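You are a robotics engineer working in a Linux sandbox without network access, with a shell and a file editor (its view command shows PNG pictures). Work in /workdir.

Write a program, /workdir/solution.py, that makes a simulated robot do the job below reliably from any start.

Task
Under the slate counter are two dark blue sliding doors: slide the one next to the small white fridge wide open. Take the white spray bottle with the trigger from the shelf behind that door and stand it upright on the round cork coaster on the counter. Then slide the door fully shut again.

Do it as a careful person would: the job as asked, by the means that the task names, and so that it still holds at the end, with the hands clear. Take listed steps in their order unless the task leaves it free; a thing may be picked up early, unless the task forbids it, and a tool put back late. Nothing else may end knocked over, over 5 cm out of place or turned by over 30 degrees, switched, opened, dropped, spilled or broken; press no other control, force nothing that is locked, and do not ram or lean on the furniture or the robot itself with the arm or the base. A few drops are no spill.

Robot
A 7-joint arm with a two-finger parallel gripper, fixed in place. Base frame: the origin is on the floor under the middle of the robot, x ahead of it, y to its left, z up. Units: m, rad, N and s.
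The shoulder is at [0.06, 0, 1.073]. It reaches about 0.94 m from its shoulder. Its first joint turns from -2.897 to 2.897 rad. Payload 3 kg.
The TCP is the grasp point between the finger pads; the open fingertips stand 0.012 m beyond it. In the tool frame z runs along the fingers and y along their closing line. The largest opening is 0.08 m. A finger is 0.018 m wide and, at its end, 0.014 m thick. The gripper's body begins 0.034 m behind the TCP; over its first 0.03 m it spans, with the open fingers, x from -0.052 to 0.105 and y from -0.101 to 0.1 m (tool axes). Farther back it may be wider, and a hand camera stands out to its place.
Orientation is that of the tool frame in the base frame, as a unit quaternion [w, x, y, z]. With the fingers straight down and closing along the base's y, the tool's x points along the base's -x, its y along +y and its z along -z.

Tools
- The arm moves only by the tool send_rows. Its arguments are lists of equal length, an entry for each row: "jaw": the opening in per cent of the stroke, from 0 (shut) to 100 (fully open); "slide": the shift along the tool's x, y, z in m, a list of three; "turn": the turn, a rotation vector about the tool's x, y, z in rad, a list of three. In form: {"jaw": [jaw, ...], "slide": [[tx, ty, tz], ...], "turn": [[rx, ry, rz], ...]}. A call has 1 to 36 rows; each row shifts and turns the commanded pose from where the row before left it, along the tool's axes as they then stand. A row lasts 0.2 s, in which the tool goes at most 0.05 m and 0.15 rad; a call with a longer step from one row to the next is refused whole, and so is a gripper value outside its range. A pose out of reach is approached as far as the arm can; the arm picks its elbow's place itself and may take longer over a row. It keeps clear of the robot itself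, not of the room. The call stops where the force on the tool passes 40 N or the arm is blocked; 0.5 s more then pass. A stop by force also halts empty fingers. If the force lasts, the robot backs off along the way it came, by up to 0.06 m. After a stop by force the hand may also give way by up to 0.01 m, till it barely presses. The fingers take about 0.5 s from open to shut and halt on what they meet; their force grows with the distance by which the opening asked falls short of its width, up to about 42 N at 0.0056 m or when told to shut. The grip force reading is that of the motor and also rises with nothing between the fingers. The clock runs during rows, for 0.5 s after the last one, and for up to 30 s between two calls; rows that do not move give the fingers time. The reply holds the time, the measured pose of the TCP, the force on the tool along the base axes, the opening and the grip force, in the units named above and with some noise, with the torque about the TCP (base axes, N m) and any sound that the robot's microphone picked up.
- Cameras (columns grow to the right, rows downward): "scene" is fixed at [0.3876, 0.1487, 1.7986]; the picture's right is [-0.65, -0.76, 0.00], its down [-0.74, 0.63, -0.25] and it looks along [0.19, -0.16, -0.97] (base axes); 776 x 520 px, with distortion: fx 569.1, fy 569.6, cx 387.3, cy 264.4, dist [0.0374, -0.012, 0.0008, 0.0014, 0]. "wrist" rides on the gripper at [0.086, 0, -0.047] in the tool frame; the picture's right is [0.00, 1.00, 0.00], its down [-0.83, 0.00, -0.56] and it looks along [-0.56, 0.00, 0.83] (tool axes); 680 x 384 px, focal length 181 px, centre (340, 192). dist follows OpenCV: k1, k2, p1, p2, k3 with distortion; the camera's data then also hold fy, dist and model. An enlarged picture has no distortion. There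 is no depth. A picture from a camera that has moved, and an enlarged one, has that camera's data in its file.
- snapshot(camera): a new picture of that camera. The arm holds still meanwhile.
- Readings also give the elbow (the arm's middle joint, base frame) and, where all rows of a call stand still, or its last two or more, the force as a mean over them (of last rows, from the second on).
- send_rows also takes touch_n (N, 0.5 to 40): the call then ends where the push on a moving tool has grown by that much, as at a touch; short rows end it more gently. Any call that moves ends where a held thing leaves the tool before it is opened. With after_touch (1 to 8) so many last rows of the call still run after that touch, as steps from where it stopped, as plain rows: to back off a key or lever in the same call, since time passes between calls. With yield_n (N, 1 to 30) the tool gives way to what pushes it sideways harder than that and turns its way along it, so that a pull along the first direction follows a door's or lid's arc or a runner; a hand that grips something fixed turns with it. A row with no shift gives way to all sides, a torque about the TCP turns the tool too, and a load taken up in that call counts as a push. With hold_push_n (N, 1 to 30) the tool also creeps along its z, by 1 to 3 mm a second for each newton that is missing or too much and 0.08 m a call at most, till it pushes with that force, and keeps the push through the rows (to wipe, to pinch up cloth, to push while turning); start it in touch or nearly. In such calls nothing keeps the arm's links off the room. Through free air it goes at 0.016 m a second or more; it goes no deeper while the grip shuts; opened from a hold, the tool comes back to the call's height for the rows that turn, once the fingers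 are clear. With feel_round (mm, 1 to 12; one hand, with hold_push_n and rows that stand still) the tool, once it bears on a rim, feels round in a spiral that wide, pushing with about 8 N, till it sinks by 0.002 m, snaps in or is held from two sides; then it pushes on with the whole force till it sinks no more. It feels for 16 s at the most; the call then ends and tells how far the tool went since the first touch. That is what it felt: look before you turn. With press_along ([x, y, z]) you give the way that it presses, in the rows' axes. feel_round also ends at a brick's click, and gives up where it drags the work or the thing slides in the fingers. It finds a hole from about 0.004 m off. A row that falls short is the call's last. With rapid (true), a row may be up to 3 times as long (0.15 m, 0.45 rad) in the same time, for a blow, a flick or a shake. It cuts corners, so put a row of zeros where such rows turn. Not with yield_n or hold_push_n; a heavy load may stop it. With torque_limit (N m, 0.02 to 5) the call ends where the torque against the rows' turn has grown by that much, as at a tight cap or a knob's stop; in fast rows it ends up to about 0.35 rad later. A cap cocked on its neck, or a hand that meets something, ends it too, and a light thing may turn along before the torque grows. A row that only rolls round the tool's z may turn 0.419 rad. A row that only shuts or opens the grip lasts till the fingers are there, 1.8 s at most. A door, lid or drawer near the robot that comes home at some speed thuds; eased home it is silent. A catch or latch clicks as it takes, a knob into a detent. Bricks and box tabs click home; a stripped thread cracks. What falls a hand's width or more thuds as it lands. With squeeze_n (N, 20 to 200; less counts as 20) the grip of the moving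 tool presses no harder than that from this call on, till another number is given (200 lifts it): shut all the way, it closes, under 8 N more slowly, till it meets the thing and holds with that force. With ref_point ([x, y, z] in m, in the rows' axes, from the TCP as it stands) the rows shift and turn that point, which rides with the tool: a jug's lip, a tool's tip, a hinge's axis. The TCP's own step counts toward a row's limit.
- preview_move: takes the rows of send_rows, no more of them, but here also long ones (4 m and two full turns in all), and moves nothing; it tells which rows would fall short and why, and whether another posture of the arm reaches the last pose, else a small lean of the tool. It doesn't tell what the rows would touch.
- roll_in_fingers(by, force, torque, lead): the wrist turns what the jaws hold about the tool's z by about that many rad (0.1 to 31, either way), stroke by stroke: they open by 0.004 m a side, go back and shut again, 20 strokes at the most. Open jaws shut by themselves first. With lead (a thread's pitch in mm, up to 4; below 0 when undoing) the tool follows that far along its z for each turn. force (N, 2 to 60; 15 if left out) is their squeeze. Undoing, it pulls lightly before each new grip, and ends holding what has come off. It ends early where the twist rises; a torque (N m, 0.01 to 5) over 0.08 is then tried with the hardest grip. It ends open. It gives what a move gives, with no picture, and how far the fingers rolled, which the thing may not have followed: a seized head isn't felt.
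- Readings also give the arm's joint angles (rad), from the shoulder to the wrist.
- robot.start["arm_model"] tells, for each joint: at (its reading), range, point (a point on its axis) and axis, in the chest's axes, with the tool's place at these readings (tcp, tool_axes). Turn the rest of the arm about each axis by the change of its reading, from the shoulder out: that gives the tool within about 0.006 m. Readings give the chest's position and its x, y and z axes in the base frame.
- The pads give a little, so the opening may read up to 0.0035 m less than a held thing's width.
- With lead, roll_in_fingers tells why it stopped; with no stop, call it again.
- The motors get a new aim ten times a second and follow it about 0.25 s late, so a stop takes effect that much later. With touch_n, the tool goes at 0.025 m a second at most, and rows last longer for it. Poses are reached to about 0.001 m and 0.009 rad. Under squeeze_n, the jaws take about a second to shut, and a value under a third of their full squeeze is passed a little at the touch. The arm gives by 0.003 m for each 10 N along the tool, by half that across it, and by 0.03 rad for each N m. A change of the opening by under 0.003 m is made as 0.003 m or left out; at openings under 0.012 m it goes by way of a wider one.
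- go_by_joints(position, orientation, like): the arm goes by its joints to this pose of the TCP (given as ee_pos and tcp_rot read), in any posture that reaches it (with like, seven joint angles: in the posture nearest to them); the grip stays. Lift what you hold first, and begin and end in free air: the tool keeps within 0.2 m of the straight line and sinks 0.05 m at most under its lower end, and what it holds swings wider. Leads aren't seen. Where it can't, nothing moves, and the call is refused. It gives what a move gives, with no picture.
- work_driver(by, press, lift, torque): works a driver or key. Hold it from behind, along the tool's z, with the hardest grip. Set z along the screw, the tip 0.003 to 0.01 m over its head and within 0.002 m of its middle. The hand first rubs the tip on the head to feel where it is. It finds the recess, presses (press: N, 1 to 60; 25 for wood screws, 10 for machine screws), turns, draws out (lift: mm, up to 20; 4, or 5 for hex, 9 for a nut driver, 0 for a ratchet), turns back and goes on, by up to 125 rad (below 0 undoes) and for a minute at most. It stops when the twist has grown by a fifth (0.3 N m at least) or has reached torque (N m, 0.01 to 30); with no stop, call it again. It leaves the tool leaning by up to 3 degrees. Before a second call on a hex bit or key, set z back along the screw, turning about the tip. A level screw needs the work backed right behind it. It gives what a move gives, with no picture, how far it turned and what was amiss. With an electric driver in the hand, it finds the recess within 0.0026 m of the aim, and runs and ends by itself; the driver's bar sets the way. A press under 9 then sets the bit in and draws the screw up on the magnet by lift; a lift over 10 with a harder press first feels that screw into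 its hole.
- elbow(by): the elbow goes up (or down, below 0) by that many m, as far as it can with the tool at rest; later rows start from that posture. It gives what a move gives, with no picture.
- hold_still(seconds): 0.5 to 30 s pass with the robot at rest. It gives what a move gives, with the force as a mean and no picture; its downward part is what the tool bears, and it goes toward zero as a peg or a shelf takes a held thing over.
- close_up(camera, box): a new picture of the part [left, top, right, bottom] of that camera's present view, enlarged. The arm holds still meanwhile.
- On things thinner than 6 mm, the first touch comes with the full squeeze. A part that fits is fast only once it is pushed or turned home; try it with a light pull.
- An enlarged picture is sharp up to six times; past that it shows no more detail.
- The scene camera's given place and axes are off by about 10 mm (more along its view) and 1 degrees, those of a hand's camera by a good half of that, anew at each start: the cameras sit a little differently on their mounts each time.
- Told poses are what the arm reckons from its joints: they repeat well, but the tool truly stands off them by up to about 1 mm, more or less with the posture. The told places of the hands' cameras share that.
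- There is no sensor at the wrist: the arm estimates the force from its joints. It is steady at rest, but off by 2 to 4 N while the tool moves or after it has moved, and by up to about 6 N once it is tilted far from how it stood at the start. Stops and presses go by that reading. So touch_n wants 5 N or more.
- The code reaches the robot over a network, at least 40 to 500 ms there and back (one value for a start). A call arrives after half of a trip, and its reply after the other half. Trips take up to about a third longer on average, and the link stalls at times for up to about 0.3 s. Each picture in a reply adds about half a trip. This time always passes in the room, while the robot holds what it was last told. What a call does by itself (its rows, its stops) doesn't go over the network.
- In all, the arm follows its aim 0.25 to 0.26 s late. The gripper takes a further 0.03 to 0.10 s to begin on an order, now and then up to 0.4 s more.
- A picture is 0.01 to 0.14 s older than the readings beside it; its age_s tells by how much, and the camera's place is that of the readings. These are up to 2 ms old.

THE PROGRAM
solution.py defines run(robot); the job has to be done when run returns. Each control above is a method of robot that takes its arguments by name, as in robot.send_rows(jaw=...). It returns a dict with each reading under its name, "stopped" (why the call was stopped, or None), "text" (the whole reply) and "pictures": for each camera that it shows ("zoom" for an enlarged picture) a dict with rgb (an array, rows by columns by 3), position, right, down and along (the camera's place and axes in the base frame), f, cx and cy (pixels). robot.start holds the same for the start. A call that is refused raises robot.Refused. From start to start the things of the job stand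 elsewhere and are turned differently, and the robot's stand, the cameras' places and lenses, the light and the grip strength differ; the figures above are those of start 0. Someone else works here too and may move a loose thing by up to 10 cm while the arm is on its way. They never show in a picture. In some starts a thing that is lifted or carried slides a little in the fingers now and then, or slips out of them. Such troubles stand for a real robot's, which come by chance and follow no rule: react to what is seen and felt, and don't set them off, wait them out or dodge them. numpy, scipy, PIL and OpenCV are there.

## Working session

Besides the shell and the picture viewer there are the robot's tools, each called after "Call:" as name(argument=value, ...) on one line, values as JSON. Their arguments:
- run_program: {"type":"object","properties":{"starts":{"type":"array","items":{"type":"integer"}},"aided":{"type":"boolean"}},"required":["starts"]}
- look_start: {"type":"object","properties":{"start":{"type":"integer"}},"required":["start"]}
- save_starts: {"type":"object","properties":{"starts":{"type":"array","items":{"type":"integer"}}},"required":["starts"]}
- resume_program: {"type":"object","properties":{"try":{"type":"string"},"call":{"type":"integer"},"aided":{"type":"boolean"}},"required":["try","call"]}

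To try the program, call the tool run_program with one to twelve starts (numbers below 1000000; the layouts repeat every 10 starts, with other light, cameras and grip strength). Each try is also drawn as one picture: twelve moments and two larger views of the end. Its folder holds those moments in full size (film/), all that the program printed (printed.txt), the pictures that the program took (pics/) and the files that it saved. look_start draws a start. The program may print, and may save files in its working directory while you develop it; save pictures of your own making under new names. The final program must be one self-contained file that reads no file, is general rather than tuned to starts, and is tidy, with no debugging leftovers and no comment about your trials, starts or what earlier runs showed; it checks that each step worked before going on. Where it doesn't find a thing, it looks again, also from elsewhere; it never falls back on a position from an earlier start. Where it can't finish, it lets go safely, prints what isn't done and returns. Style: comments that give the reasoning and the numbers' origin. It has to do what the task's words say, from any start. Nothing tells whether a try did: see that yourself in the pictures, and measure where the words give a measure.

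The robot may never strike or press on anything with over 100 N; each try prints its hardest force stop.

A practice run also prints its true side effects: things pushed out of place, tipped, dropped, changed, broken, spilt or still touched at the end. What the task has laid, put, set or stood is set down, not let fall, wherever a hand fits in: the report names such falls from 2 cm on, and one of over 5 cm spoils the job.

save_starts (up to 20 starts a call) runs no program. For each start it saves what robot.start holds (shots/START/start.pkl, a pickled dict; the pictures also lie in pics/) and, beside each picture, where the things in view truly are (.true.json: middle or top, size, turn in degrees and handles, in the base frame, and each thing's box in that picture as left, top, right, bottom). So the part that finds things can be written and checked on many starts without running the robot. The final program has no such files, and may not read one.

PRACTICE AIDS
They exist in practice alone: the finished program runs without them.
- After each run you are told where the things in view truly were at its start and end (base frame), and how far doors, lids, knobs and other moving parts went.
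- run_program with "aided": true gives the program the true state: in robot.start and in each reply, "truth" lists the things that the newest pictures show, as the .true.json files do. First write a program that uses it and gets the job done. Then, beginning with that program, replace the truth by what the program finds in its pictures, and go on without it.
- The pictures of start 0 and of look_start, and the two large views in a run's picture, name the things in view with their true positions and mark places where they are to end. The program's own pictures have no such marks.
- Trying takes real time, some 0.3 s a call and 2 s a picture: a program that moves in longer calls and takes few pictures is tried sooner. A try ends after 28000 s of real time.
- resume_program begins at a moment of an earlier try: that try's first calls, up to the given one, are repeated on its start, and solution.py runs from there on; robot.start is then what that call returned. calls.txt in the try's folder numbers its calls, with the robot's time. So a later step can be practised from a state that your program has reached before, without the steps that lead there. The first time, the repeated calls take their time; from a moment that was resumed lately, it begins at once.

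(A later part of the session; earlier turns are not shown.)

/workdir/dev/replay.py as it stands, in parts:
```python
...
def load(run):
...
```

Call:
run_program(starts=[300,311,322,366,399,333], aided=true)

```text
start 300: the program ran to its end; ended at 353 s after 229 calls; force stops 0; side effects: none; picture: runs/041_start300/film.png
truly, at the start (base frame, m): shelf cupboard sliding door middle [0.659, 0.07, 0.441], slid to 0.0 (shut 0.0, open 0.54); cork coaster middle [0.733, 0.03, 0.913], turned 102.0 degrees
truly, at the end (base frame, m): shelf cupboard sliding door middle [0.659, 0.07, 0.441], slid to 0.0 (shut 0.0, open 0.54); desengordurante bottle middle [0.739, 0.037, 1.051], turned -79.0 degrees; cork coaster middle [0.733, 0.03, 0.913], turned 102.0 degrees; small fridge door middle [0.655, -0.556, 0.451], turned to 0.0 degrees (shut 0.0, open 112.0)
truly, parts that move: shelf cupboard sliding door slides from 0 (shut) to 540 (open) mm: 0 at the start, 0 to 540 on the way, 0 at the end; small fridge door turns from 0 (shut) to 112 (open) degrees: 0 at the start, 0 to 0 on the way, 0 at the end; sink cupboard sliding door slides from 0 (shut) to 540 (open) mm: 0 at the start, 0 to 0 on the way, 0 at the end; desengordurante bottle trigger turns from 0 (shut) to 20 (open) degrees: -0 at the start, -0 to -0 on the way, -0 at the end
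Trying again: the bottle is no longer where it was
Trying again: the bottle does not stand on the coaster's middle
Trying again: the bottle does not stand on the coaster's middle
Done: the bottle stands on the coaster and the door is shut.

start 311: the program ran to its end; ended at 413 s after 251 calls; force stops 0; side effects: none; picture: runs/041_start311/film.png
truly, at the start (base frame, m): shelf cupboard sliding door middle [0.487, 0.303, 0.441], slid to 0.0 (shut 0.0, open 0.54); cork coaster middle [0.623, 0.392, 0.913], turned 115.0 degrees; lid middle [0.495, 0.665, 1.143], turned -65.0 degrees; dish soap bottle middle [0.495, 0.665, 1.029], turned -65.0 degrees; salt crock lid middle [0.7, 0.587, 1.025], turned -135.0 degrees
truly, at the end (base frame, m): shelf cupboard sliding door middle [0.487, 0.303, 0.441], slid to 0.0 (shut 0.0, open 0.54); desengordurante bottle middle [0.627, 0.396, 1.051], turned -74.0 degrees; cork coaster middle [0.623, 0.392, 0.913], turned 115.0 degrees; small fridge door middle [0.927, -0.142, 0.451], turned to 0.0 degrees (shut 0.0, open 112.0)
truly, parts that move: shelf cupboard sliding door slides from 0 (shut) to 540 (open) mm: 0 at the start, 0 to 540 on the way, 0 at the end; small fridge door turns from 0 (shut) to 112 (open) degrees: 0 at the start, 0 to 0 on the way, 0 at the end; sink cupboard sliding door slides from 0 (shut) to 540 (open) mm: 0 at the start, 0 to 0 on the way, 0 at the end; desengordurante bottle trigger turns from 0 (shut) to 20 (open) degrees: -0 at the start, -0 to -0 on the way, -0 at the end
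Trying again: the bottle is no longer where it was
Trying again: the bottle does not stand on the coaster's middle
Trying again: the bottle does not stand on the coaster's middle
Done: the bottle stands on the coaster and the door is shut.

start 322: the program ran to its end; ended at 377 s after 217 calls; force stops 0; side effects: none; picture: runs/041_start322/film.png
truly, at the start (base frame, m): shelf cupboard sliding door middle [0.657, -0.133, 0.441], slid to 0.0 (shut 0.0, open 0.54); cork coaster middle [0.767, -0.264, 0.913], turned -152.0 degrees
truly, at the end (base frame, m): shelf cupboard sliding door middle [0.657, -0.133, 0.441], slid to -0.0 (shut 0.0, open 0.54); desengordurante bottle middle [0.772, -0.267, 1.051], turned -148.0 degrees; cork coaster middle [0.766, -0.264, 0.913], turned -152.0 degrees
truly, parts that move: shelf cupboard sliding door slides from 0 (shut) to 540 (open) mm: 0 at the start, 0 to 540 on the way, -0 at the end; small fridge door turns from 0 (shut) to 112 (open) degrees: 0 at the start, 0 to 0 on the way, 0 at the end; sink cupboard sliding door slides from 0 (shut) to 540 (open) mm: 0 at the start, 0 to 0 on the way, 0 at the end; desengordurante bottle trigger turns from 0 (shut) to 20 (open) degrees: -0 at the start, -0 to -0 on the way, -0 at the end
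Trying again: the bottle is no longer where it was
Trying again: the bottle does not stand on the coaster's middle
Trying again: the bottle does not stand on the coaster's middle
Done: the bottle stands on the coaster and the door is shut.

start 366: the program ran to its end; ended at 170 s after 132 calls; force stops 0; side effects: none; picture: runs/041_start366/film.png
truly, at the start (base frame, m): shelf cupboard sliding door middle [0.381, 0.551, 0.441], slid to 0.0 (shut 0.0, open 0.54); cork coaster middle [0.472, 0.641, 0.913], turned 113.0 degrees
truly, at the end (base frame, m): shelf cupboard sliding door middle [-0.001, 0.932, 0.441], slid to 0.54 (shut 0.0, open 0.54); desengordurante bottle middle [0.625, 0.577, 0.575], turned -45.0 degrees; cork coaster middle [0.472, 0.641, 0.913], turned 113.0 degrees; desengordurante bottle trigger middle [0.6, 0.603, 0.665], turned to -0.0 degrees (shut 0.0, open 20.0); sponge middle [0.498, 0.676, 0.456]; sponge middle [0.413, 0.761, 0.456]
truly, parts that move: shelf cupboard sliding door slides from 0 (shut) to 540 (open) mm: 0 at the start, 0 to 540 on the way, 540 at the end; small fridge door turns from 0 (shut) to 112 (open) degrees: 0 at the start, 0 to 0 on the way, 0 at the end; sink cupboard sliding door slides from 0 (shut) to 540 (open) mm: 0 at the start, 0 to 0 on the way, 0 at the end; desengordurante bottle trigger turns from 0 (shut) to 20 (open) degrees: -0 at the start, -0 to -0 on the way, -0 at the end
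Trying again: the bottle is no longer where it was
Trying again: the bottle is no longer where it was
Trying again: the bottle is no longer where it was
Trying again: the bottle is no longer where it was
Trying again: the bottle is no longer where it was
Trying again: the bottle is no longer where it was
Trying again: the bottle is no longer where it was
Trying again: the bottle is no longer where it was
Not done: stand the bottle on the coaster, slide the door shut, take the hand well clear (the bottle did not get onto the coaster).

start 399: the program ran to its end; ended at 391 s after 254 calls; force stops 0; side effects: none; picture: runs/041_start399/film.png
truly, at the start (base frame, m): shelf cupboard sliding door middle [0.658, 0.02, 0.441], slid to 0.0 (shut 0.0, open 0.54); cork coaster middle [0.829, -0.01, 0.913], turned -53.0 degrees
truly, at the end (base frame, m): shelf cupboard sliding door middle [0.658, 0.02, 0.441], slid to 0.0 (shut 0.0, open 0.54); desengordurante bottle middle [0.834, -0.008, 1.051], turned -116.0 degrees; cork coaster middle [0.829, -0.011, 0.913], turned -53.0 degrees
truly, parts that move: shelf cupboard sliding door slides from 0 (shut) to 540 (open) mm: 0 at the start, 0 to 540 on the way, 0 at the end; small fridge door turns from 0 (shut) to 112 (open) degrees: 0 at the start, 0 to 0 on the way, 0 at the end; sink cupboard sliding door slides from 0 (shut) to 540 (open) mm: 0 at the start, 0 to 0 on the way, 0 at the end; desengordurante bottle trigger turns from 0 (shut) to 20 (open) degrees: -0 at the start, -0 to -0 on the way, -0 at the end; sink tap lever turns from 0 (shut) to 70 (open) degrees: 0 at the start, 0 to 0 on the way, 0 at the end
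Trying again: the bottle is no longer where it was
Trying again: the bottle does not stand on the coaster's middle
Trying again: the bottle does not stand on the coaster's middle
Done: the bottle stands on the coaster and the door is shut.

start 333: the program ran to its end; ended at 438 s after 275 calls; force stops 0; side effects: none; picture: runs/041_start333/film.png
truly, at the start (base frame, m): shelf cupboard sliding door middle [0.708, -0.08, 0.441], slid to 0.0 (shut 0.0, open 0.54); cork coaster middle [0.85, -0.11, 0.913], turned -1.0 degrees
truly, at the end (base frame, m): shelf cupboard sliding door middle [0.708, -0.08, 0.441], slid to 0.0 (shut 0.0, open 0.54); desengordurante bottle middle [0.858, -0.109, 1.051], turned -138.0 degrees; cork coaster middle [0.85, -0.111, 0.913], turned -1.0 degrees; small fridge door middle [0.705, -0.706, 0.451], turned to 0.0 degrees (shut 0.0, open 112.0)
truly, parts that move: shelf cupboard sliding door slides from 0 (shut) to 540 (open) mm: 0 at the start, 0 to 540 on the way, 0 at the end; small fridge door turns from 0 (shut) to 112 (open) degrees: 0 at the start, 0 to 0 on the way, 0 at the end; sink cupboard sliding door slides from 0 (shut) to 540 (open) mm: 0 at the start, 0 to 0 on the way, 0 at the end; desengordurante bottle trigger turns from 0 (shut) to 20 (open) degrees: -0 at the start, -0 to -0 on the way, -0 at the end
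Trying again: the bottle is no longer where it was
Trying again: the bottle does not stand on the coaster's middle
Trying again: the bottle does not stand on the coaster's middle
Done: the bottle stands on the coaster and the door is shut.
```

```bash
cd /workdir; awk '/survey/{f=1} f' runs/041_start366/trace.txt | sed 's/ F .* q / q /' | cut -c1-170 | head -70; echo; grep "approach\|survey" runs/040_start366/trace.txt runs/038_start206/trace.txt; grep "coaster" runs/041_*/trace.txt
```

```text
   survey [0.97 0.59] [ 0.2144  0.1309  0.6376  0.      0.     -1.1528]
43 go_by_j 62.1 [-0.0303  0.2589  0.6299] q [ 1.51  1.26 -0.26  1.98 -2.52  1.5   0.25] cl 0.063 sl 0.34 off 0.00  
44 snapshot
   survey [0.52 0.73] [0.2081 0.1318 0.6385 0.     0.     4.5146]
45 go_by_j 64.3 [-0.0299  0.3587  0.6302] q [ 1.56  1.25 -0.16  1.85 -2.42  1.44  0.09] cl 0.090 sl 0.45 off 0.01  
46 snapshot
   survey [0.48 0.98] [0.2301 0.1191 0.636  0.     0.     4.9396]
47 go_by_j 67.2 [-0.0308  0.2008  0.6298] q [ 1.44  1.26 -0.26  1.99 -2.42  1.48  0.24] cl 0.060 sl 0.44 off 0.01  
48 snapshot
   survey [0.99 0.6 ] [ 0.2165  0.1282  0.6381  0.      0.     -1.3101]
49 send_ro 71.2 [-0.0302  0.1997  0.6296] q [ 1.44  1.26 -0.26  1.99 -2.42  1.48  0.24] cl 0.060 sl 0.44 {}  
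50 go_by_j 72.6 [0.0197 0.3053 0.6377] q [ 1.38  1.32 -0.03  1.54 -1.92  1.44 -0.25] cl 0.067 sl 0.40 off 0.01  
51 snapshot
   approach [0.79] [ 0.1666  0.1702  0.6467  0.      0.     -1.4766]
52 send_ro 74.2 [0.0205 0.3044 0.6378] q [ 1.38  1.32 -0.03  1.54 -1.92  1.44 -0.25] cl 0.067 sl 0.40 {}  
53 go_by_j 75.0 [0.0205 0.3044 0.6378] q [ 1.38  1.32 -0.03  1.54 -1.92  1.44 -0.25] cl 0.067 sl 0.40 off 0.01  
54 go_by_j 76.1 [-0.0301  0.3006  0.6305] q [ 1.44  1.27 -0.04  1.73 -1.97  1.48 -0.11] cl 0.103 sl 0.46 off 0.01  
55 snapshot
56 go_by_j 77.9 [-0.0298  0.14    0.6304] q [ 1.4   1.29 -0.33  2.02 -2.49  1.49  0.34] cl 0.059 sl 0.37 off 0.00  
57 snapshot
   survey [0.97 0.69] [0.2162 0.1311 0.6371 0.     0.     5.0614]
58 send_ro 80.6 [-0.0298  0.1402  0.6303] q [ 1.4   1.29 -0.32  2.02 -2.49  1.49  0.33] cl 0.059 sl 0.38 {}  
59 go_by_j 82.7 [0.019  0.2436 0.636 ] q [ 1.35  1.28 -0.11  1.7  -2.07  1.4  -0.1 ] cl 0.110 sl 0.45 off 0.01  
60 snapshot
   approach [0.97 0.7  0.94] [0.1988 0.1351 0.6391 0.     0.     5.6611]
61 send_ro 85.3 [0.0199 0.2441 0.6372] q [ 1.35  1.27 -0.11  1.7  -2.07  1.4  -0.1 ] cl 0.110 sl 0.45 {}  
62 go_by_j 86.1 [0.0198 0.2441 0.6371] q [ 1.35  1.27 -0.11  1.7  -2.07  1.4  -0.1 ] cl 0.110 sl 0.45 off 0.01  
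63 go_by_j 87.1 [-0.0304  0.3006  0.63  ] q [ 1.44  1.25 -0.07  1.82 -2.15  1.48 -0.03] cl 0.082 sl 0.48 off 0.01  
64 snapshot
65 go_by_j 88.6 [-0.0298  0.1401  0.6297] q [ 1.37  1.28 -0.3   2.02 -2.5   1.5   0.32] cl 0.059 sl 0.36 off 0.01  
66 snapshot
   survey [0.97 0.62] [ 0.2152  0.1305  0.6373  0.      0.     -1.1596]
67 send_ro 91.7 [-0.0299  0.1403  0.6295] q [ 1.37  1.28 -0.3   2.02 -2.5   1.5   0.32] cl 0.059 sl 0.36 {}  
68 go_by_j 93.0 [0.0199 0.2434 0.6374] q [ 1.34  1.27 -0.1   1.7  -2.08  1.4  -0.1 ] cl 0.110 sl 0.45 off 0.01  
69 snapshot
   approach [0.95 0.77 0.91] [ 0.1989  0.1341  0.6391  0.      0.     -0.5597]
70 send_ro 94.9 [0.0202 0.2433 0.6371] q [ 1.34  1.28 -0.1   1.69 -2.07  1.4  -0.11] cl 0.110 sl 0.45 {}  
71 go_by_j 95.7 [0.0202 0.2433 0.6371] q [ 1.34  1.28 -0.1   1.69 -2.07  1.4  -0.11] cl 0.110 sl 0.45 off 0.01  
72 go_by_j 97.4 [-0.0297  0.2996  0.6296] q [ 1.44  1.25 -0.07  1.82 -2.16  1.48 -0.03] cl 0.083 sl 0.48 off 0.01  
73 snapshot
74 go_by_j 99.6 [-0.0303  0.1399  0.6304] q [ 1.37  1.28 -0.31  2.02 -2.5   1.5   0.32] cl 0.058 sl 0.36 off 0.01  
75 snapshot
   survey [0.96 0.63] [ 0.2137  0.1313  0.6374  0.      0.     -1.1894]
76 send_ro 102.5 [-0.0302  0.14    0.6303] q [ 1.37  1.28 -0.31  2.02 -2.5   1.5   0.32] cl 0.058 sl 0.36 {}  
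77 go_by_j 103.9 [0.0207 0.2431 0.6372] q [ 1.34  1.27 -0.1   1.7  -2.08  1.4  -0.1 ] cl 0.111 sl 0.46 off 0.01  
78 snapshot
   approach [0.96 0.73 0.93] [ 0.199   0.1345  0.6393  0.      0.     -0.5898]
79 send_ro 105.7 [0.0208 0.2431 0.6372] q [ 1.34  1.27 -0.1   1.69 -2.08  1.4  -0.1 ] cl 0.111 sl 0.45 {}  
80 go_by_j 106.5 [0.0208 0.2431 0.6372] q [ 1.34  1.27 -0.1   1.69 -2.08  1.4  -0.1 ] cl 0.111 sl 0.45 off 0.01  
81 go_by_j 108.2 [-0.0294  0.2996  0.6297] q [ 1.44  1.25 -0.07  1.82 -2.16  1.48 -0.02] cl 0.083 sl 0.47 off 0.01  
82 snapshot
83 go_by_j 110.4 [-0.0303  0.1402  0.6294] q [ 1.37  1.28 -0.31  2.02 -2.5   1.51  0.32] cl 0.059 sl 0.36 off 0.01  
84 snapshot
   survey [0.96 0.63] [ 0.2142  0.1312  0.6373  0.      0.     -1.189 ]
85 send_ro 113.4 [-0.0302  0.1403  0.6294] q [ 1.37  1.28 -0.31  2.02 -2.5   1.51  0.32] cl 0.059 sl 0.36 {}  
86 go_by_j 114.7 [0.0198 0.244  0.6369] q [ 1.34  1.28 -0.1   1.69 -2.08  1.4  -0.1 ] cl 0.110 sl 0.45 off 0.01  
87 snapshot
   approach [0.97 0.74 0.95] [ 0.2003  0.1346  0.6392  0.      0.     -0.5892]
88 send_ro 116.8 [0.0198 0.2438 0.6369] q [ 1.34  1.28 -0.1   1.69 -2.07  1.4  -0.1 ] cl 0.110 sl 0.45 {}  
89 go_by_j 117.5 [0.0198 0.2438 0.637 ] q [ 1.34  1.28 -0.1   1.69 -2.07  1.4  -0.1 ] cl 0.110 sl 0.45 off 0.01  
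90 go_by_j 119.3 [-0.0295  0.2995  0.6303] q [ 1.44  1.25 -0.07  1.82 -2.16  1.47 -0.02] cl 0.083 sl 0.48 off 0.01  
91 snapshot
92 go_by_j 121.4 [-0.0304  0.1405  0.6299] q [ 1.38  1.28 -0.31  2.02 -2.5   1.5   0.32] cl 0.058 sl 0.36 off 0.02  
93 snapshot
   survey [0.98 0.58] [ 0.215   0.1309  0.6373  0.      0.     -1.1508]
94 go_by_j 124.1 [-0.0294  0.2598  0.6298] q [ 1.49  1.26 -0.25  1.98 -2.54  1.5   0.24] cl 0.065 sl 0.33 off 0.02  
95 snapshot
   survey [0.58 0.69] [0.2095 0.1314 0.6381 0.     0.     4.4975]
96 go_by_j 126.3 [-0.03    0.3593  0.6299] q [ 1.56  1.25 -0.17  1.85 -2.42  1.44  0.09] cl 0.090 sl 0.44 off 0.00  
97 snapshot

runs/040_start366/trace.txt:   survey [0.98 0.99] [0.2131 0.1302 0.6315 0.     0.     0.0679]
runs/040_start366/trace.txt:   approach [0.98 0.99 0.99] [0.2119 0.1299 0.6314 0.     0.     0.025 ]
runs/040_start366/trace.txt:   approach [0.98 0.99 0.99] [0.2117 0.1301 0.6314 0.     0.     0.0463]
runs/040_start366/trace.txt:   approach [0.98 0.99 1.  ] [0.2125 0.1299 0.6304 0.     0.     0.0413]
runs/040_start366/trace.txt:   approach [0.99 0.99 0.98] [0.2133 0.1295 0.63   0.     0.     0.0288]
runs/040_start366/trace.txt:   survey [0.96 0.99] [ 0.1589  0.2897  1.105   0.      0.     -0.1644]
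runs/038_start206/trace.txt:   survey [0.98 0.99] [0.2138 0.1288 0.63   0.     0.     0.0879]
runs/038_start206/trace.txt:   approach [0.98 0.99 0.99] [0.213  0.1291 0.63   0.     0.     0.0683]
runs/038_start206/trace.txt:   approach [0.99 0.99 0.99] [0.2128 0.1292 0.6299 0.     0.     0.0691]
runs/038_start206/trace.txt:   approach [0.99 0.99 0.99] [0.2125 0.1297 0.63   0.     0.     0.0741]
runs/038_start206/trace.txt:   approach [0.98 0.99 0.99] [0.2142 0.1298 0.6293 0.     0.     0.0291]
runs/038_start206/trace.txt:   survey [0.99 0.99] [ 0.1544  0.2875  1.1051  0.      0.     -0.2147]
runs/041_start300/trace.txt:   coaster scene 0.88 [0.072 0.242 0.916] 
runs/041_start300/trace.txt:   coaster wrist 0.99 [0.096 0.248 0.916] 
runs/041_start300/trace.txt:   coaster hover 0.12 [0.104 0.254 0.916] 
runs/041_start300/trace.txt:   coaster under 1.0 [0.096 0.248 0.916] [0.1046 0.3548 0.9102]
runs/041_start300/trace.txt:   coaster under 0.98 [0.096 0.248 0.916] [0.1046 0.3548 0.9102]
runs/041_start300/trace.txt:   coaster scene 0.86 [0.072 0.242 0.916] 
runs/041_start300/trace.txt:   coaster wrist 0.99 [0.096 0.248 0.916] 
runs/041_start300/trace.txt:   coaster hover 0.0 [0.094 0.262 0.916] 
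runs/041_start300/trace.txt:   coaster under 0.61 [0.096 0.248 0.916] [0.135  0.2455 0.9159]
runs/041_start300/trace.txt:   coaster under 0.62 [0.096 0.248 0.916] [0.135  0.2455 0.9159]
runs/041_start300/trace.txt:   coaster scene 0.44 [0.074 0.244 0.916] 
runs/041_start300/trace.txt:   coaster wrist 0.99 [0.096 0.248 0.916] 
runs/041_start300/trace.txt:   coaster hover 0.0 [0.29  0.234 0.916] 
runs/041_start300/trace.txt:   coaster under 0.23 [0.096 0.248 0.916] [0.1038 0.252  0.9159]
runs/041_start300/trace.txt:   coaster under 0.23 [0.096 0.248 0.916] [0.1038 0.252  0.9159]
runs/041_start311/trace.txt:   coaster scene 0.95 [0.186 0.244 0.916] 
runs/041_start311/trace.txt:   coaster wrist 1.0 [0.182 0.252 0.916] 
runs/041_start311/trace.txt:   coaster hover 0.0 [0.13  0.398 0.916] 
runs/041_start311/trace.txt:   coaster under 0.99 [0.182 0.254 0.916] [0.1904 0.3583 0.9108]
runs/041_start311/trace.txt:   coaster under 0.93 [0.182 0.252 0.916] [0.1904 0.3583 0.9108]
runs/041_start311/trace.txt:   coaster scene 0.94 [0.186 0.242 0.916] 
runs/041_start311/trace.txt:   coaster wrist 0.99 [0.182 0.252 0.916] 
runs/041_start311/trace.txt:   coaster hover 0.0 [0.32  0.226 0.916] 
runs/041_start311/trace.txt:   coaster under 0.55 [0.18  0.254 0.916] [0.2151 0.2517 0.9171]
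runs/041_start311/trace.txt:   coaster under 0.54 [0.18  0.254 0.916] [0.2151 0.2517 0.9171]
runs/041_start311/trace.txt:   coaster scene 0.93 [0.186 0.242 0.916] 
runs/041_start311/trace.txt:   coaster wrist 1.0 [0.182 0.252 0.916] 
runs/041_start311/trace.txt:   coaster hover 0.0 [0.238 0.232 0.916] 
runs/041_start311/trace.txt:   coaster under 0.17 [0.18  0.254 0.916] [0.185  0.2527 0.9168]
runs/041_start311/trace.txt:   coaster under 0.18 [0.18  0.254 0.916] [0.185  0.2527 0.9168]
runs/041_start322/trace.txt:   coaster scene 0.95 [0.19  0.284 0.916] 
runs/041_start322/trace.txt:   coaster wrist 0.99 [0.192 0.274 0.916] 
runs/041_start322/trace.txt:   coaster hover 0.03 [0.202 0.294 0.916] 
runs/041_start322/trace.txt:   coaster under 0.97 [0.192 0.272 0.916] [0.193  0.3741 0.9107]
runs/041_start322/trace.txt:   coaster under 0.91 [0.192 0.272 0.916] [0.193  0.3741 0.9107]
runs/041_start322/trace.txt:   coaster scene 0.94 [0.19  0.284 0.916] 
runs/041_start322/trace.txt:   coaster wrist 0.99 [0.192 0.274 0.916] 
runs/041_start322/trace.txt:   coaster hover 0.0 [0.31  0.234 0.916] 
runs/041_start322/trace.txt:   coaster under 0.57 [0.192 0.274 0.916] [0.227  0.271  0.9162]
runs/041_start322/trace.txt:   coaster under 0.57 [0.192 0.272 0.916] [0.227  0.271  0.9162]
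runs/041_start322/trace.txt:   coaster scene 0.94 [0.19  0.284 0.916] 
runs/041_start322/trace.txt:   coaster wrist 0.99 [0.192 0.274 0.916] 
runs/041_start322/trace.txt:   coaster hover 0.0 [0.27  0.246 0.916] 
runs/041_start322/trace.txt:   coaster under 0.18 [0.192 0.272 0.916] [0.1975 0.2714 0.9161]
runs/041_start322/trace.txt:   coaster under 0.19 [0.192 0.272 0.916] [0.1975 0.2714 0.9161]
runs/041_start333/trace.txt:   coaster scene 0.92 [0.168 0.246 0.916] 
runs/041_start333/trace.txt:   coaster wrist 0.99 [0.16  0.256 0.916] 
runs/041_start333/trace.txt:   coaster hover 0.0 [0.21  0.264 0.916] 
runs/041_start333/trace.txt:   coaster under 0.9 [0.162 0.256 0.916] [0.1689 0.3482 0.9096]
runs/041_start333/trace.txt:   coaster under 0.77 [0.16  0.256 0.916] [0.1689 0.3482 0.9096]
runs/041_start333/trace.txt:   coaster scene 0.92 [0.17  0.246 0.916] 
runs/041_start333/trace.txt:   coaster wrist 0.99 [0.16  0.256 0.916] 
runs/041_start333/trace.txt:   coaster hover 0.0 [0.258 0.172 0.916] 
runs/041_start333/trace.txt:   coaster under 0.46 [0.162 0.256 0.916] [0.1918 0.2567 0.9169]
runs/041_start333/trace.txt:   coaster under 0.46 [0.16  0.256 0.916] [0.1918 0.2567 0.9169]
runs/041_start333/trace.txt:   coaster scene 0.92 [0.17  0.246 0.916] 
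runs/041_start333/trace.txt:   coaster wrist 0.98 [0.16  0.256 0.916] 
runs/041_start333/trace.txt:   coaster hover 0.0 [0.108 0.262 0.916] 
runs/041_start333/trace.txt:   coaster under 0.11 [0.162 0.256 0.916] [0.1647 0.258  0.9174]
runs/041_start333/trace.txt:   coaster under 0.13 [0.16  0.254 0.916] [0.1647 0.258  0.9174]
runs/041_start399/trace.txt:   coaster scene 0.98 [0.196 0.246 0.916] 
runs/041_start399/trace.txt:   coaster wrist 1.0 [0.19  0.256 0.916] 
runs/041_start399/trace.txt:   coaster hover 0.0 [0.048 0.246 0.916] 
runs/041_start399/trace.txt:   coaster under 0.88 [0.19  0.256 0.916] [0.1986 0.3595 0.9089]
runs/041_start399/trace.txt:   coaster under 0.8 [0.19  0.256 0.916] [0.1986 0.3595 0.9089]
runs/041_start399/trace.txt:   coaster scene 0.99 [0.196 0.246 0.916] 
runs/041_start399/trace.txt:   coaster wrist 1.0 [0.19  0.256 0.916] 
runs/041_start399/trace.txt:   coaster hover 0.0 [0.186 0.26  0.916] 
runs/041_start399/trace.txt:   coaster under 0.53 [0.19  0.256 0.916] [0.2244 0.2544 0.9152]
runs/041_start399/trace.txt:   coaster under 0.54 [0.188 0.256 0.916] [0.2244 0.2544 0.9152]
runs/041_start399/trace.txt:   coaster scene 0.99 [0.196 0.246 0.916] 
runs/041_start399/trace.txt:   coaster wrist 0.99 [0.19  0.258 0.916] 
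runs/041_start399/trace.txt:   coaster hover 0.0 [0.302 0.262 0.916] 
runs/041_start399/trace.txt:   coaster under 0.18 [0.188 0.256 0.916] [0.197  0.256  0.9148]
runs/041_start399/trace.txt:   coaster under 0.19 [0.188 0.256 0.916] [0.197  0.256  0.9148]
```

```bash
cd /workdir; for r in 040 041; do echo == $r; grep -v "^[0-9]* \(go_by\|send_r\)" runs/${r}_start366/trace.txt | grep -v "BOTTLE\|COASTER" | head -24 | cut -c1-200; done; ls runs/041_start366/pics | head -20; cat dev/replay.py
```

```text
== 040
   kitchen 0.57
5 close_up
   calib 0.55 [-0.0003 -0.0006  0.0128  0.      0.     -0.008 ] [0.9782 1.0084 1.0135]
6 snapshot
   front 5.76
16 snapshot
   front 4.45
   handle 2.07 0.0
18 snapshot
   front 3.86
   handle 1.62 0.0
37 snapshot
   handle 2.15 539.5
50 snapshot
52 snapshot
   survey [0.98 0.99] [0.2131 0.1302 0.6315 0.     0.     0.0679]
55 snapshot
   approach [0.98 0.99 0.99] [0.2119 0.1299 0.6314 0.     0.     0.025 ]
57 snapshot
   approach [0.98 0.99 0.99] [0.2117 0.1301 0.6314 0.     0.     0.0463]
59 snapshot
   approach [0.98 0.99 1.  ] [0.2125 0.1299 0.6304 0.     0.     0.0413]
62 snapshot
   approach [0.99 0.99 0.98] [0.2133 0.1295 0.63   0.     0.     0.0288]
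== 041
   kitchen 0.57
5 close_up
   calib 0.33 [ 0.005  -0.0036  0.0045  0.      0.     -0.0035] [0.9782 1.0086 1.0131]
6 snapshot
   front 5.81
16 snapshot
   front 4.57
   handle 2.16 0.0
18 snapshot
   front 3.96
   handle 1.64 0.0
37 snapshot
   handle 2.16 539.6
40 snapshot
42 snapshot
   survey [0.97 0.59] [ 0.2144  0.1309  0.6376  0.      0.     -1.1528]
44 snapshot
   survey [0.52 0.73] [0.2081 0.1318 0.6385 0.     0.     4.5146]
46 snapshot
   survey [0.48 0.98] [0.2301 0.1191 0.636  0.     0.     4.9396]
48 snapshot
   survey [0.99 0.6 ] [ 0.2165  0.1282  0.6381  0.      0.     -1.3101]
51 snapshot
   approach [0.79] [ 0.1666  0.1702  0.6467  0.      0.     -1.4766]
000_scene.json
000_scene.png
000_wrist.json
000_wrist.png
006_zoom.json
006_zoom.png
007_wrist.json
007_wrist.png
019_wrist.json
019_wrist.png
022_wrist.json
022_wrist.png
046_wrist.json
046_wrist.png
049_wrist.json
049_wrist.png
051_wrist.json
051_wrist.png
054_wrist.json
054_wrist.png
# offline: rerun the vision of final.py on a logged try
import sys,pickle; sys.path.insert(0,'/workdir/fin')
from final import *
import final
np.set_printoptions(precision=4,suppress=True,linewidth=200)
class Rob:
    class Refused(Exception): pass
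def load(run):
    o,y,st,L=pickle.load(open(f'/workdir/runs/{run}/log.pkl','rb'))
    r=Rob(); r.start=st; j=Job(r); b=j.body
    def at(i):
        k=i
        while k>=1 and 'ee_pos' not in L[k-1][1]: k-=1
        b.state=L[k-1][1] if k else st
        b.call=lambda name,**kw: L[i-1][1]
    j.eye.find_kitchen([Picture(p) for p in st['pictures'].values()])
    z=[i for i,l in enumerate(L,1) if l[0]=='close_up'][0]; at(z); print('calib',j.eye.calibrate(),j.eye.mount)
    W=[i for i,l in enumerate(L,1) if l[0]=='snapshot' and 'wrist' in l[1]['pictures']]
    for i in W[:3]: at(i); q=j.eye.study_front()
    print('front',q,j.eye.mount,j.arm.origin-o,j.arm.yaw-y)
    j.arm.yaw=y
    return j,L,W,at
if __name__=='__main__':
    for run,first,neck,calls in (('017_start102',51,[0.2132,0.1341,0.6409,0.0213,-0.0016,0.0109],(51,57)),('017_start108',72,[0.2245,0.1148,0.6404,0.0158,0.0008,0.0201],(72,77,93,98,100,103))):
        j,L,W,at=load(run); at(first); j.held,j.held_at=Bottle(neck),j.body.pose
        f=j.eye.fit_bottle
        def g(*a,**k):
            r=f(*a,**k); print('     q',r[1]); return r
        j.eye.fit_bottle=g
        for i in calls:
            at(i); j.see_held(); print(run,i,j.body.gap,j.held.numbers,(j.held.neck-j.body.place)@j.body.axes,'centre',j.arm.to_base(j.held.point(vec(0,0,0.135))))
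```

```bash
cd /workdir; grep -h "calib" runs/*/trace.txt | awk '{print $2}' | sort -n | uniq -c | tr '\n' ';'; echo; grep "calib" runs/*/trace.txt | awk '$3<0.52' | cut -c1-120; ls runs/*/log.pkl | wc -l; du -sh runs; ls shots | wc -l
```

```text
      1 0.33;      2 0.4;      1 0.49;      1 0.5;      1 0.51;      3 0.53;      4 0.55;      6 0.56;      2 0.57;      3 0.58;      1 0.59;      2 0.6;      6 0.61;      4 0.63;      6 0.64;      2 0.65;      1 0.67;      1 0.7;      1 0.71;      2 0.72;      7 0.73;      5 0.74;      4 0.75;      4 0.76;      2 0.77;      1 0.79;      2 0.8;      3 0.81;
runs/025_start118/trace.txt:   calib 0.5 [-0.0025 -0.0058  0.0017  0.      0.      0.012 ] [1.0178 1.0232 0.9591]
runs/025_start119/trace.txt:   calib 0.51 [-0.0052 -0.003  -0.0029  0.      0.     -0.008 ] [0.9714 1.0169 1.0117]
runs/033_start3375/trace.txt:   calib 0.4 [ 0.006  -0.0047  0.0099  0.      0.     -0.0023] [1.0354 1.0075 0.9571]
runs/033_start83558/trace.txt:   calib 0.49 [-0.009  -0.0035  0.0056  0.      0.     -0.0045] [0.9993 1.0043 0.9964]
runs/038_start3375/trace.txt:   calib 0.4 [ 0.0056 -0.004   0.0101  0.      0.     -0.0021] [1.0353 1.0075 0.9572]
runs/041_start366/trace.txt:   calib 0.33 [ 0.005  -0.0036  0.0045  0.      0.     -0.0035] [0.9782 1.0086 1.0131]
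139
4.8G	runs
40
```

```bash
cd /workdir; cat > dev/zooms.py <<'E'
import sys,pickle,glob
out=[]
for f in sorted(glob.glob('runs/*/log.pkl')):
    try:
        d=pickle.load(open(f,'rb'))
        o,y,st,L=d
    except Exception as e:
        print('skip',f,e); continue
    state=st
    for l in L:
        if l[0]=='close_up' and l[1]['pictures']['zoom']['rgb'].shape[0]>0:
            s={k:v for k,v in state.items() if k not in('pictures',)}
            out.append((f.split('/')[1],{k:v for k,v in st.items() if k!='pictures'},s,l[1])); break
        if 'ee_pos' in l[1]: state=l[1]
pickle.dump(out,open('dev/zooms.pkl','wb')); print(len(out),[ (o[0],o[3]['pictures']['zoom']['rgb'].shape) for o in out[::10]])
E
python dev/zooms.py
```

```text
skip runs/003_start0/log.pkl too many values to unpack (expected 4)
skip runs/004_start0/log.pkl too many values to unpack (expected 4)
119 [('011_start0', (384, 680, 3)), ('012_start6', (384, 680, 3)), ('014_start44', (384, 680, 3)), ('015_start62', (384, 680, 3)), ('016_start69', (384, 680, 3)), ('017_start109', (384, 680, 3)), ('025_start117', (384, 680, 3)), ('029_start127', (384, 680, 3)), ('033_start48210', (384, 680, 3)), ('038_start200', (384, 680, 3)), ('039_start207', (384, 680, 3)), ('040_start399', (384, 680, 3))]
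```

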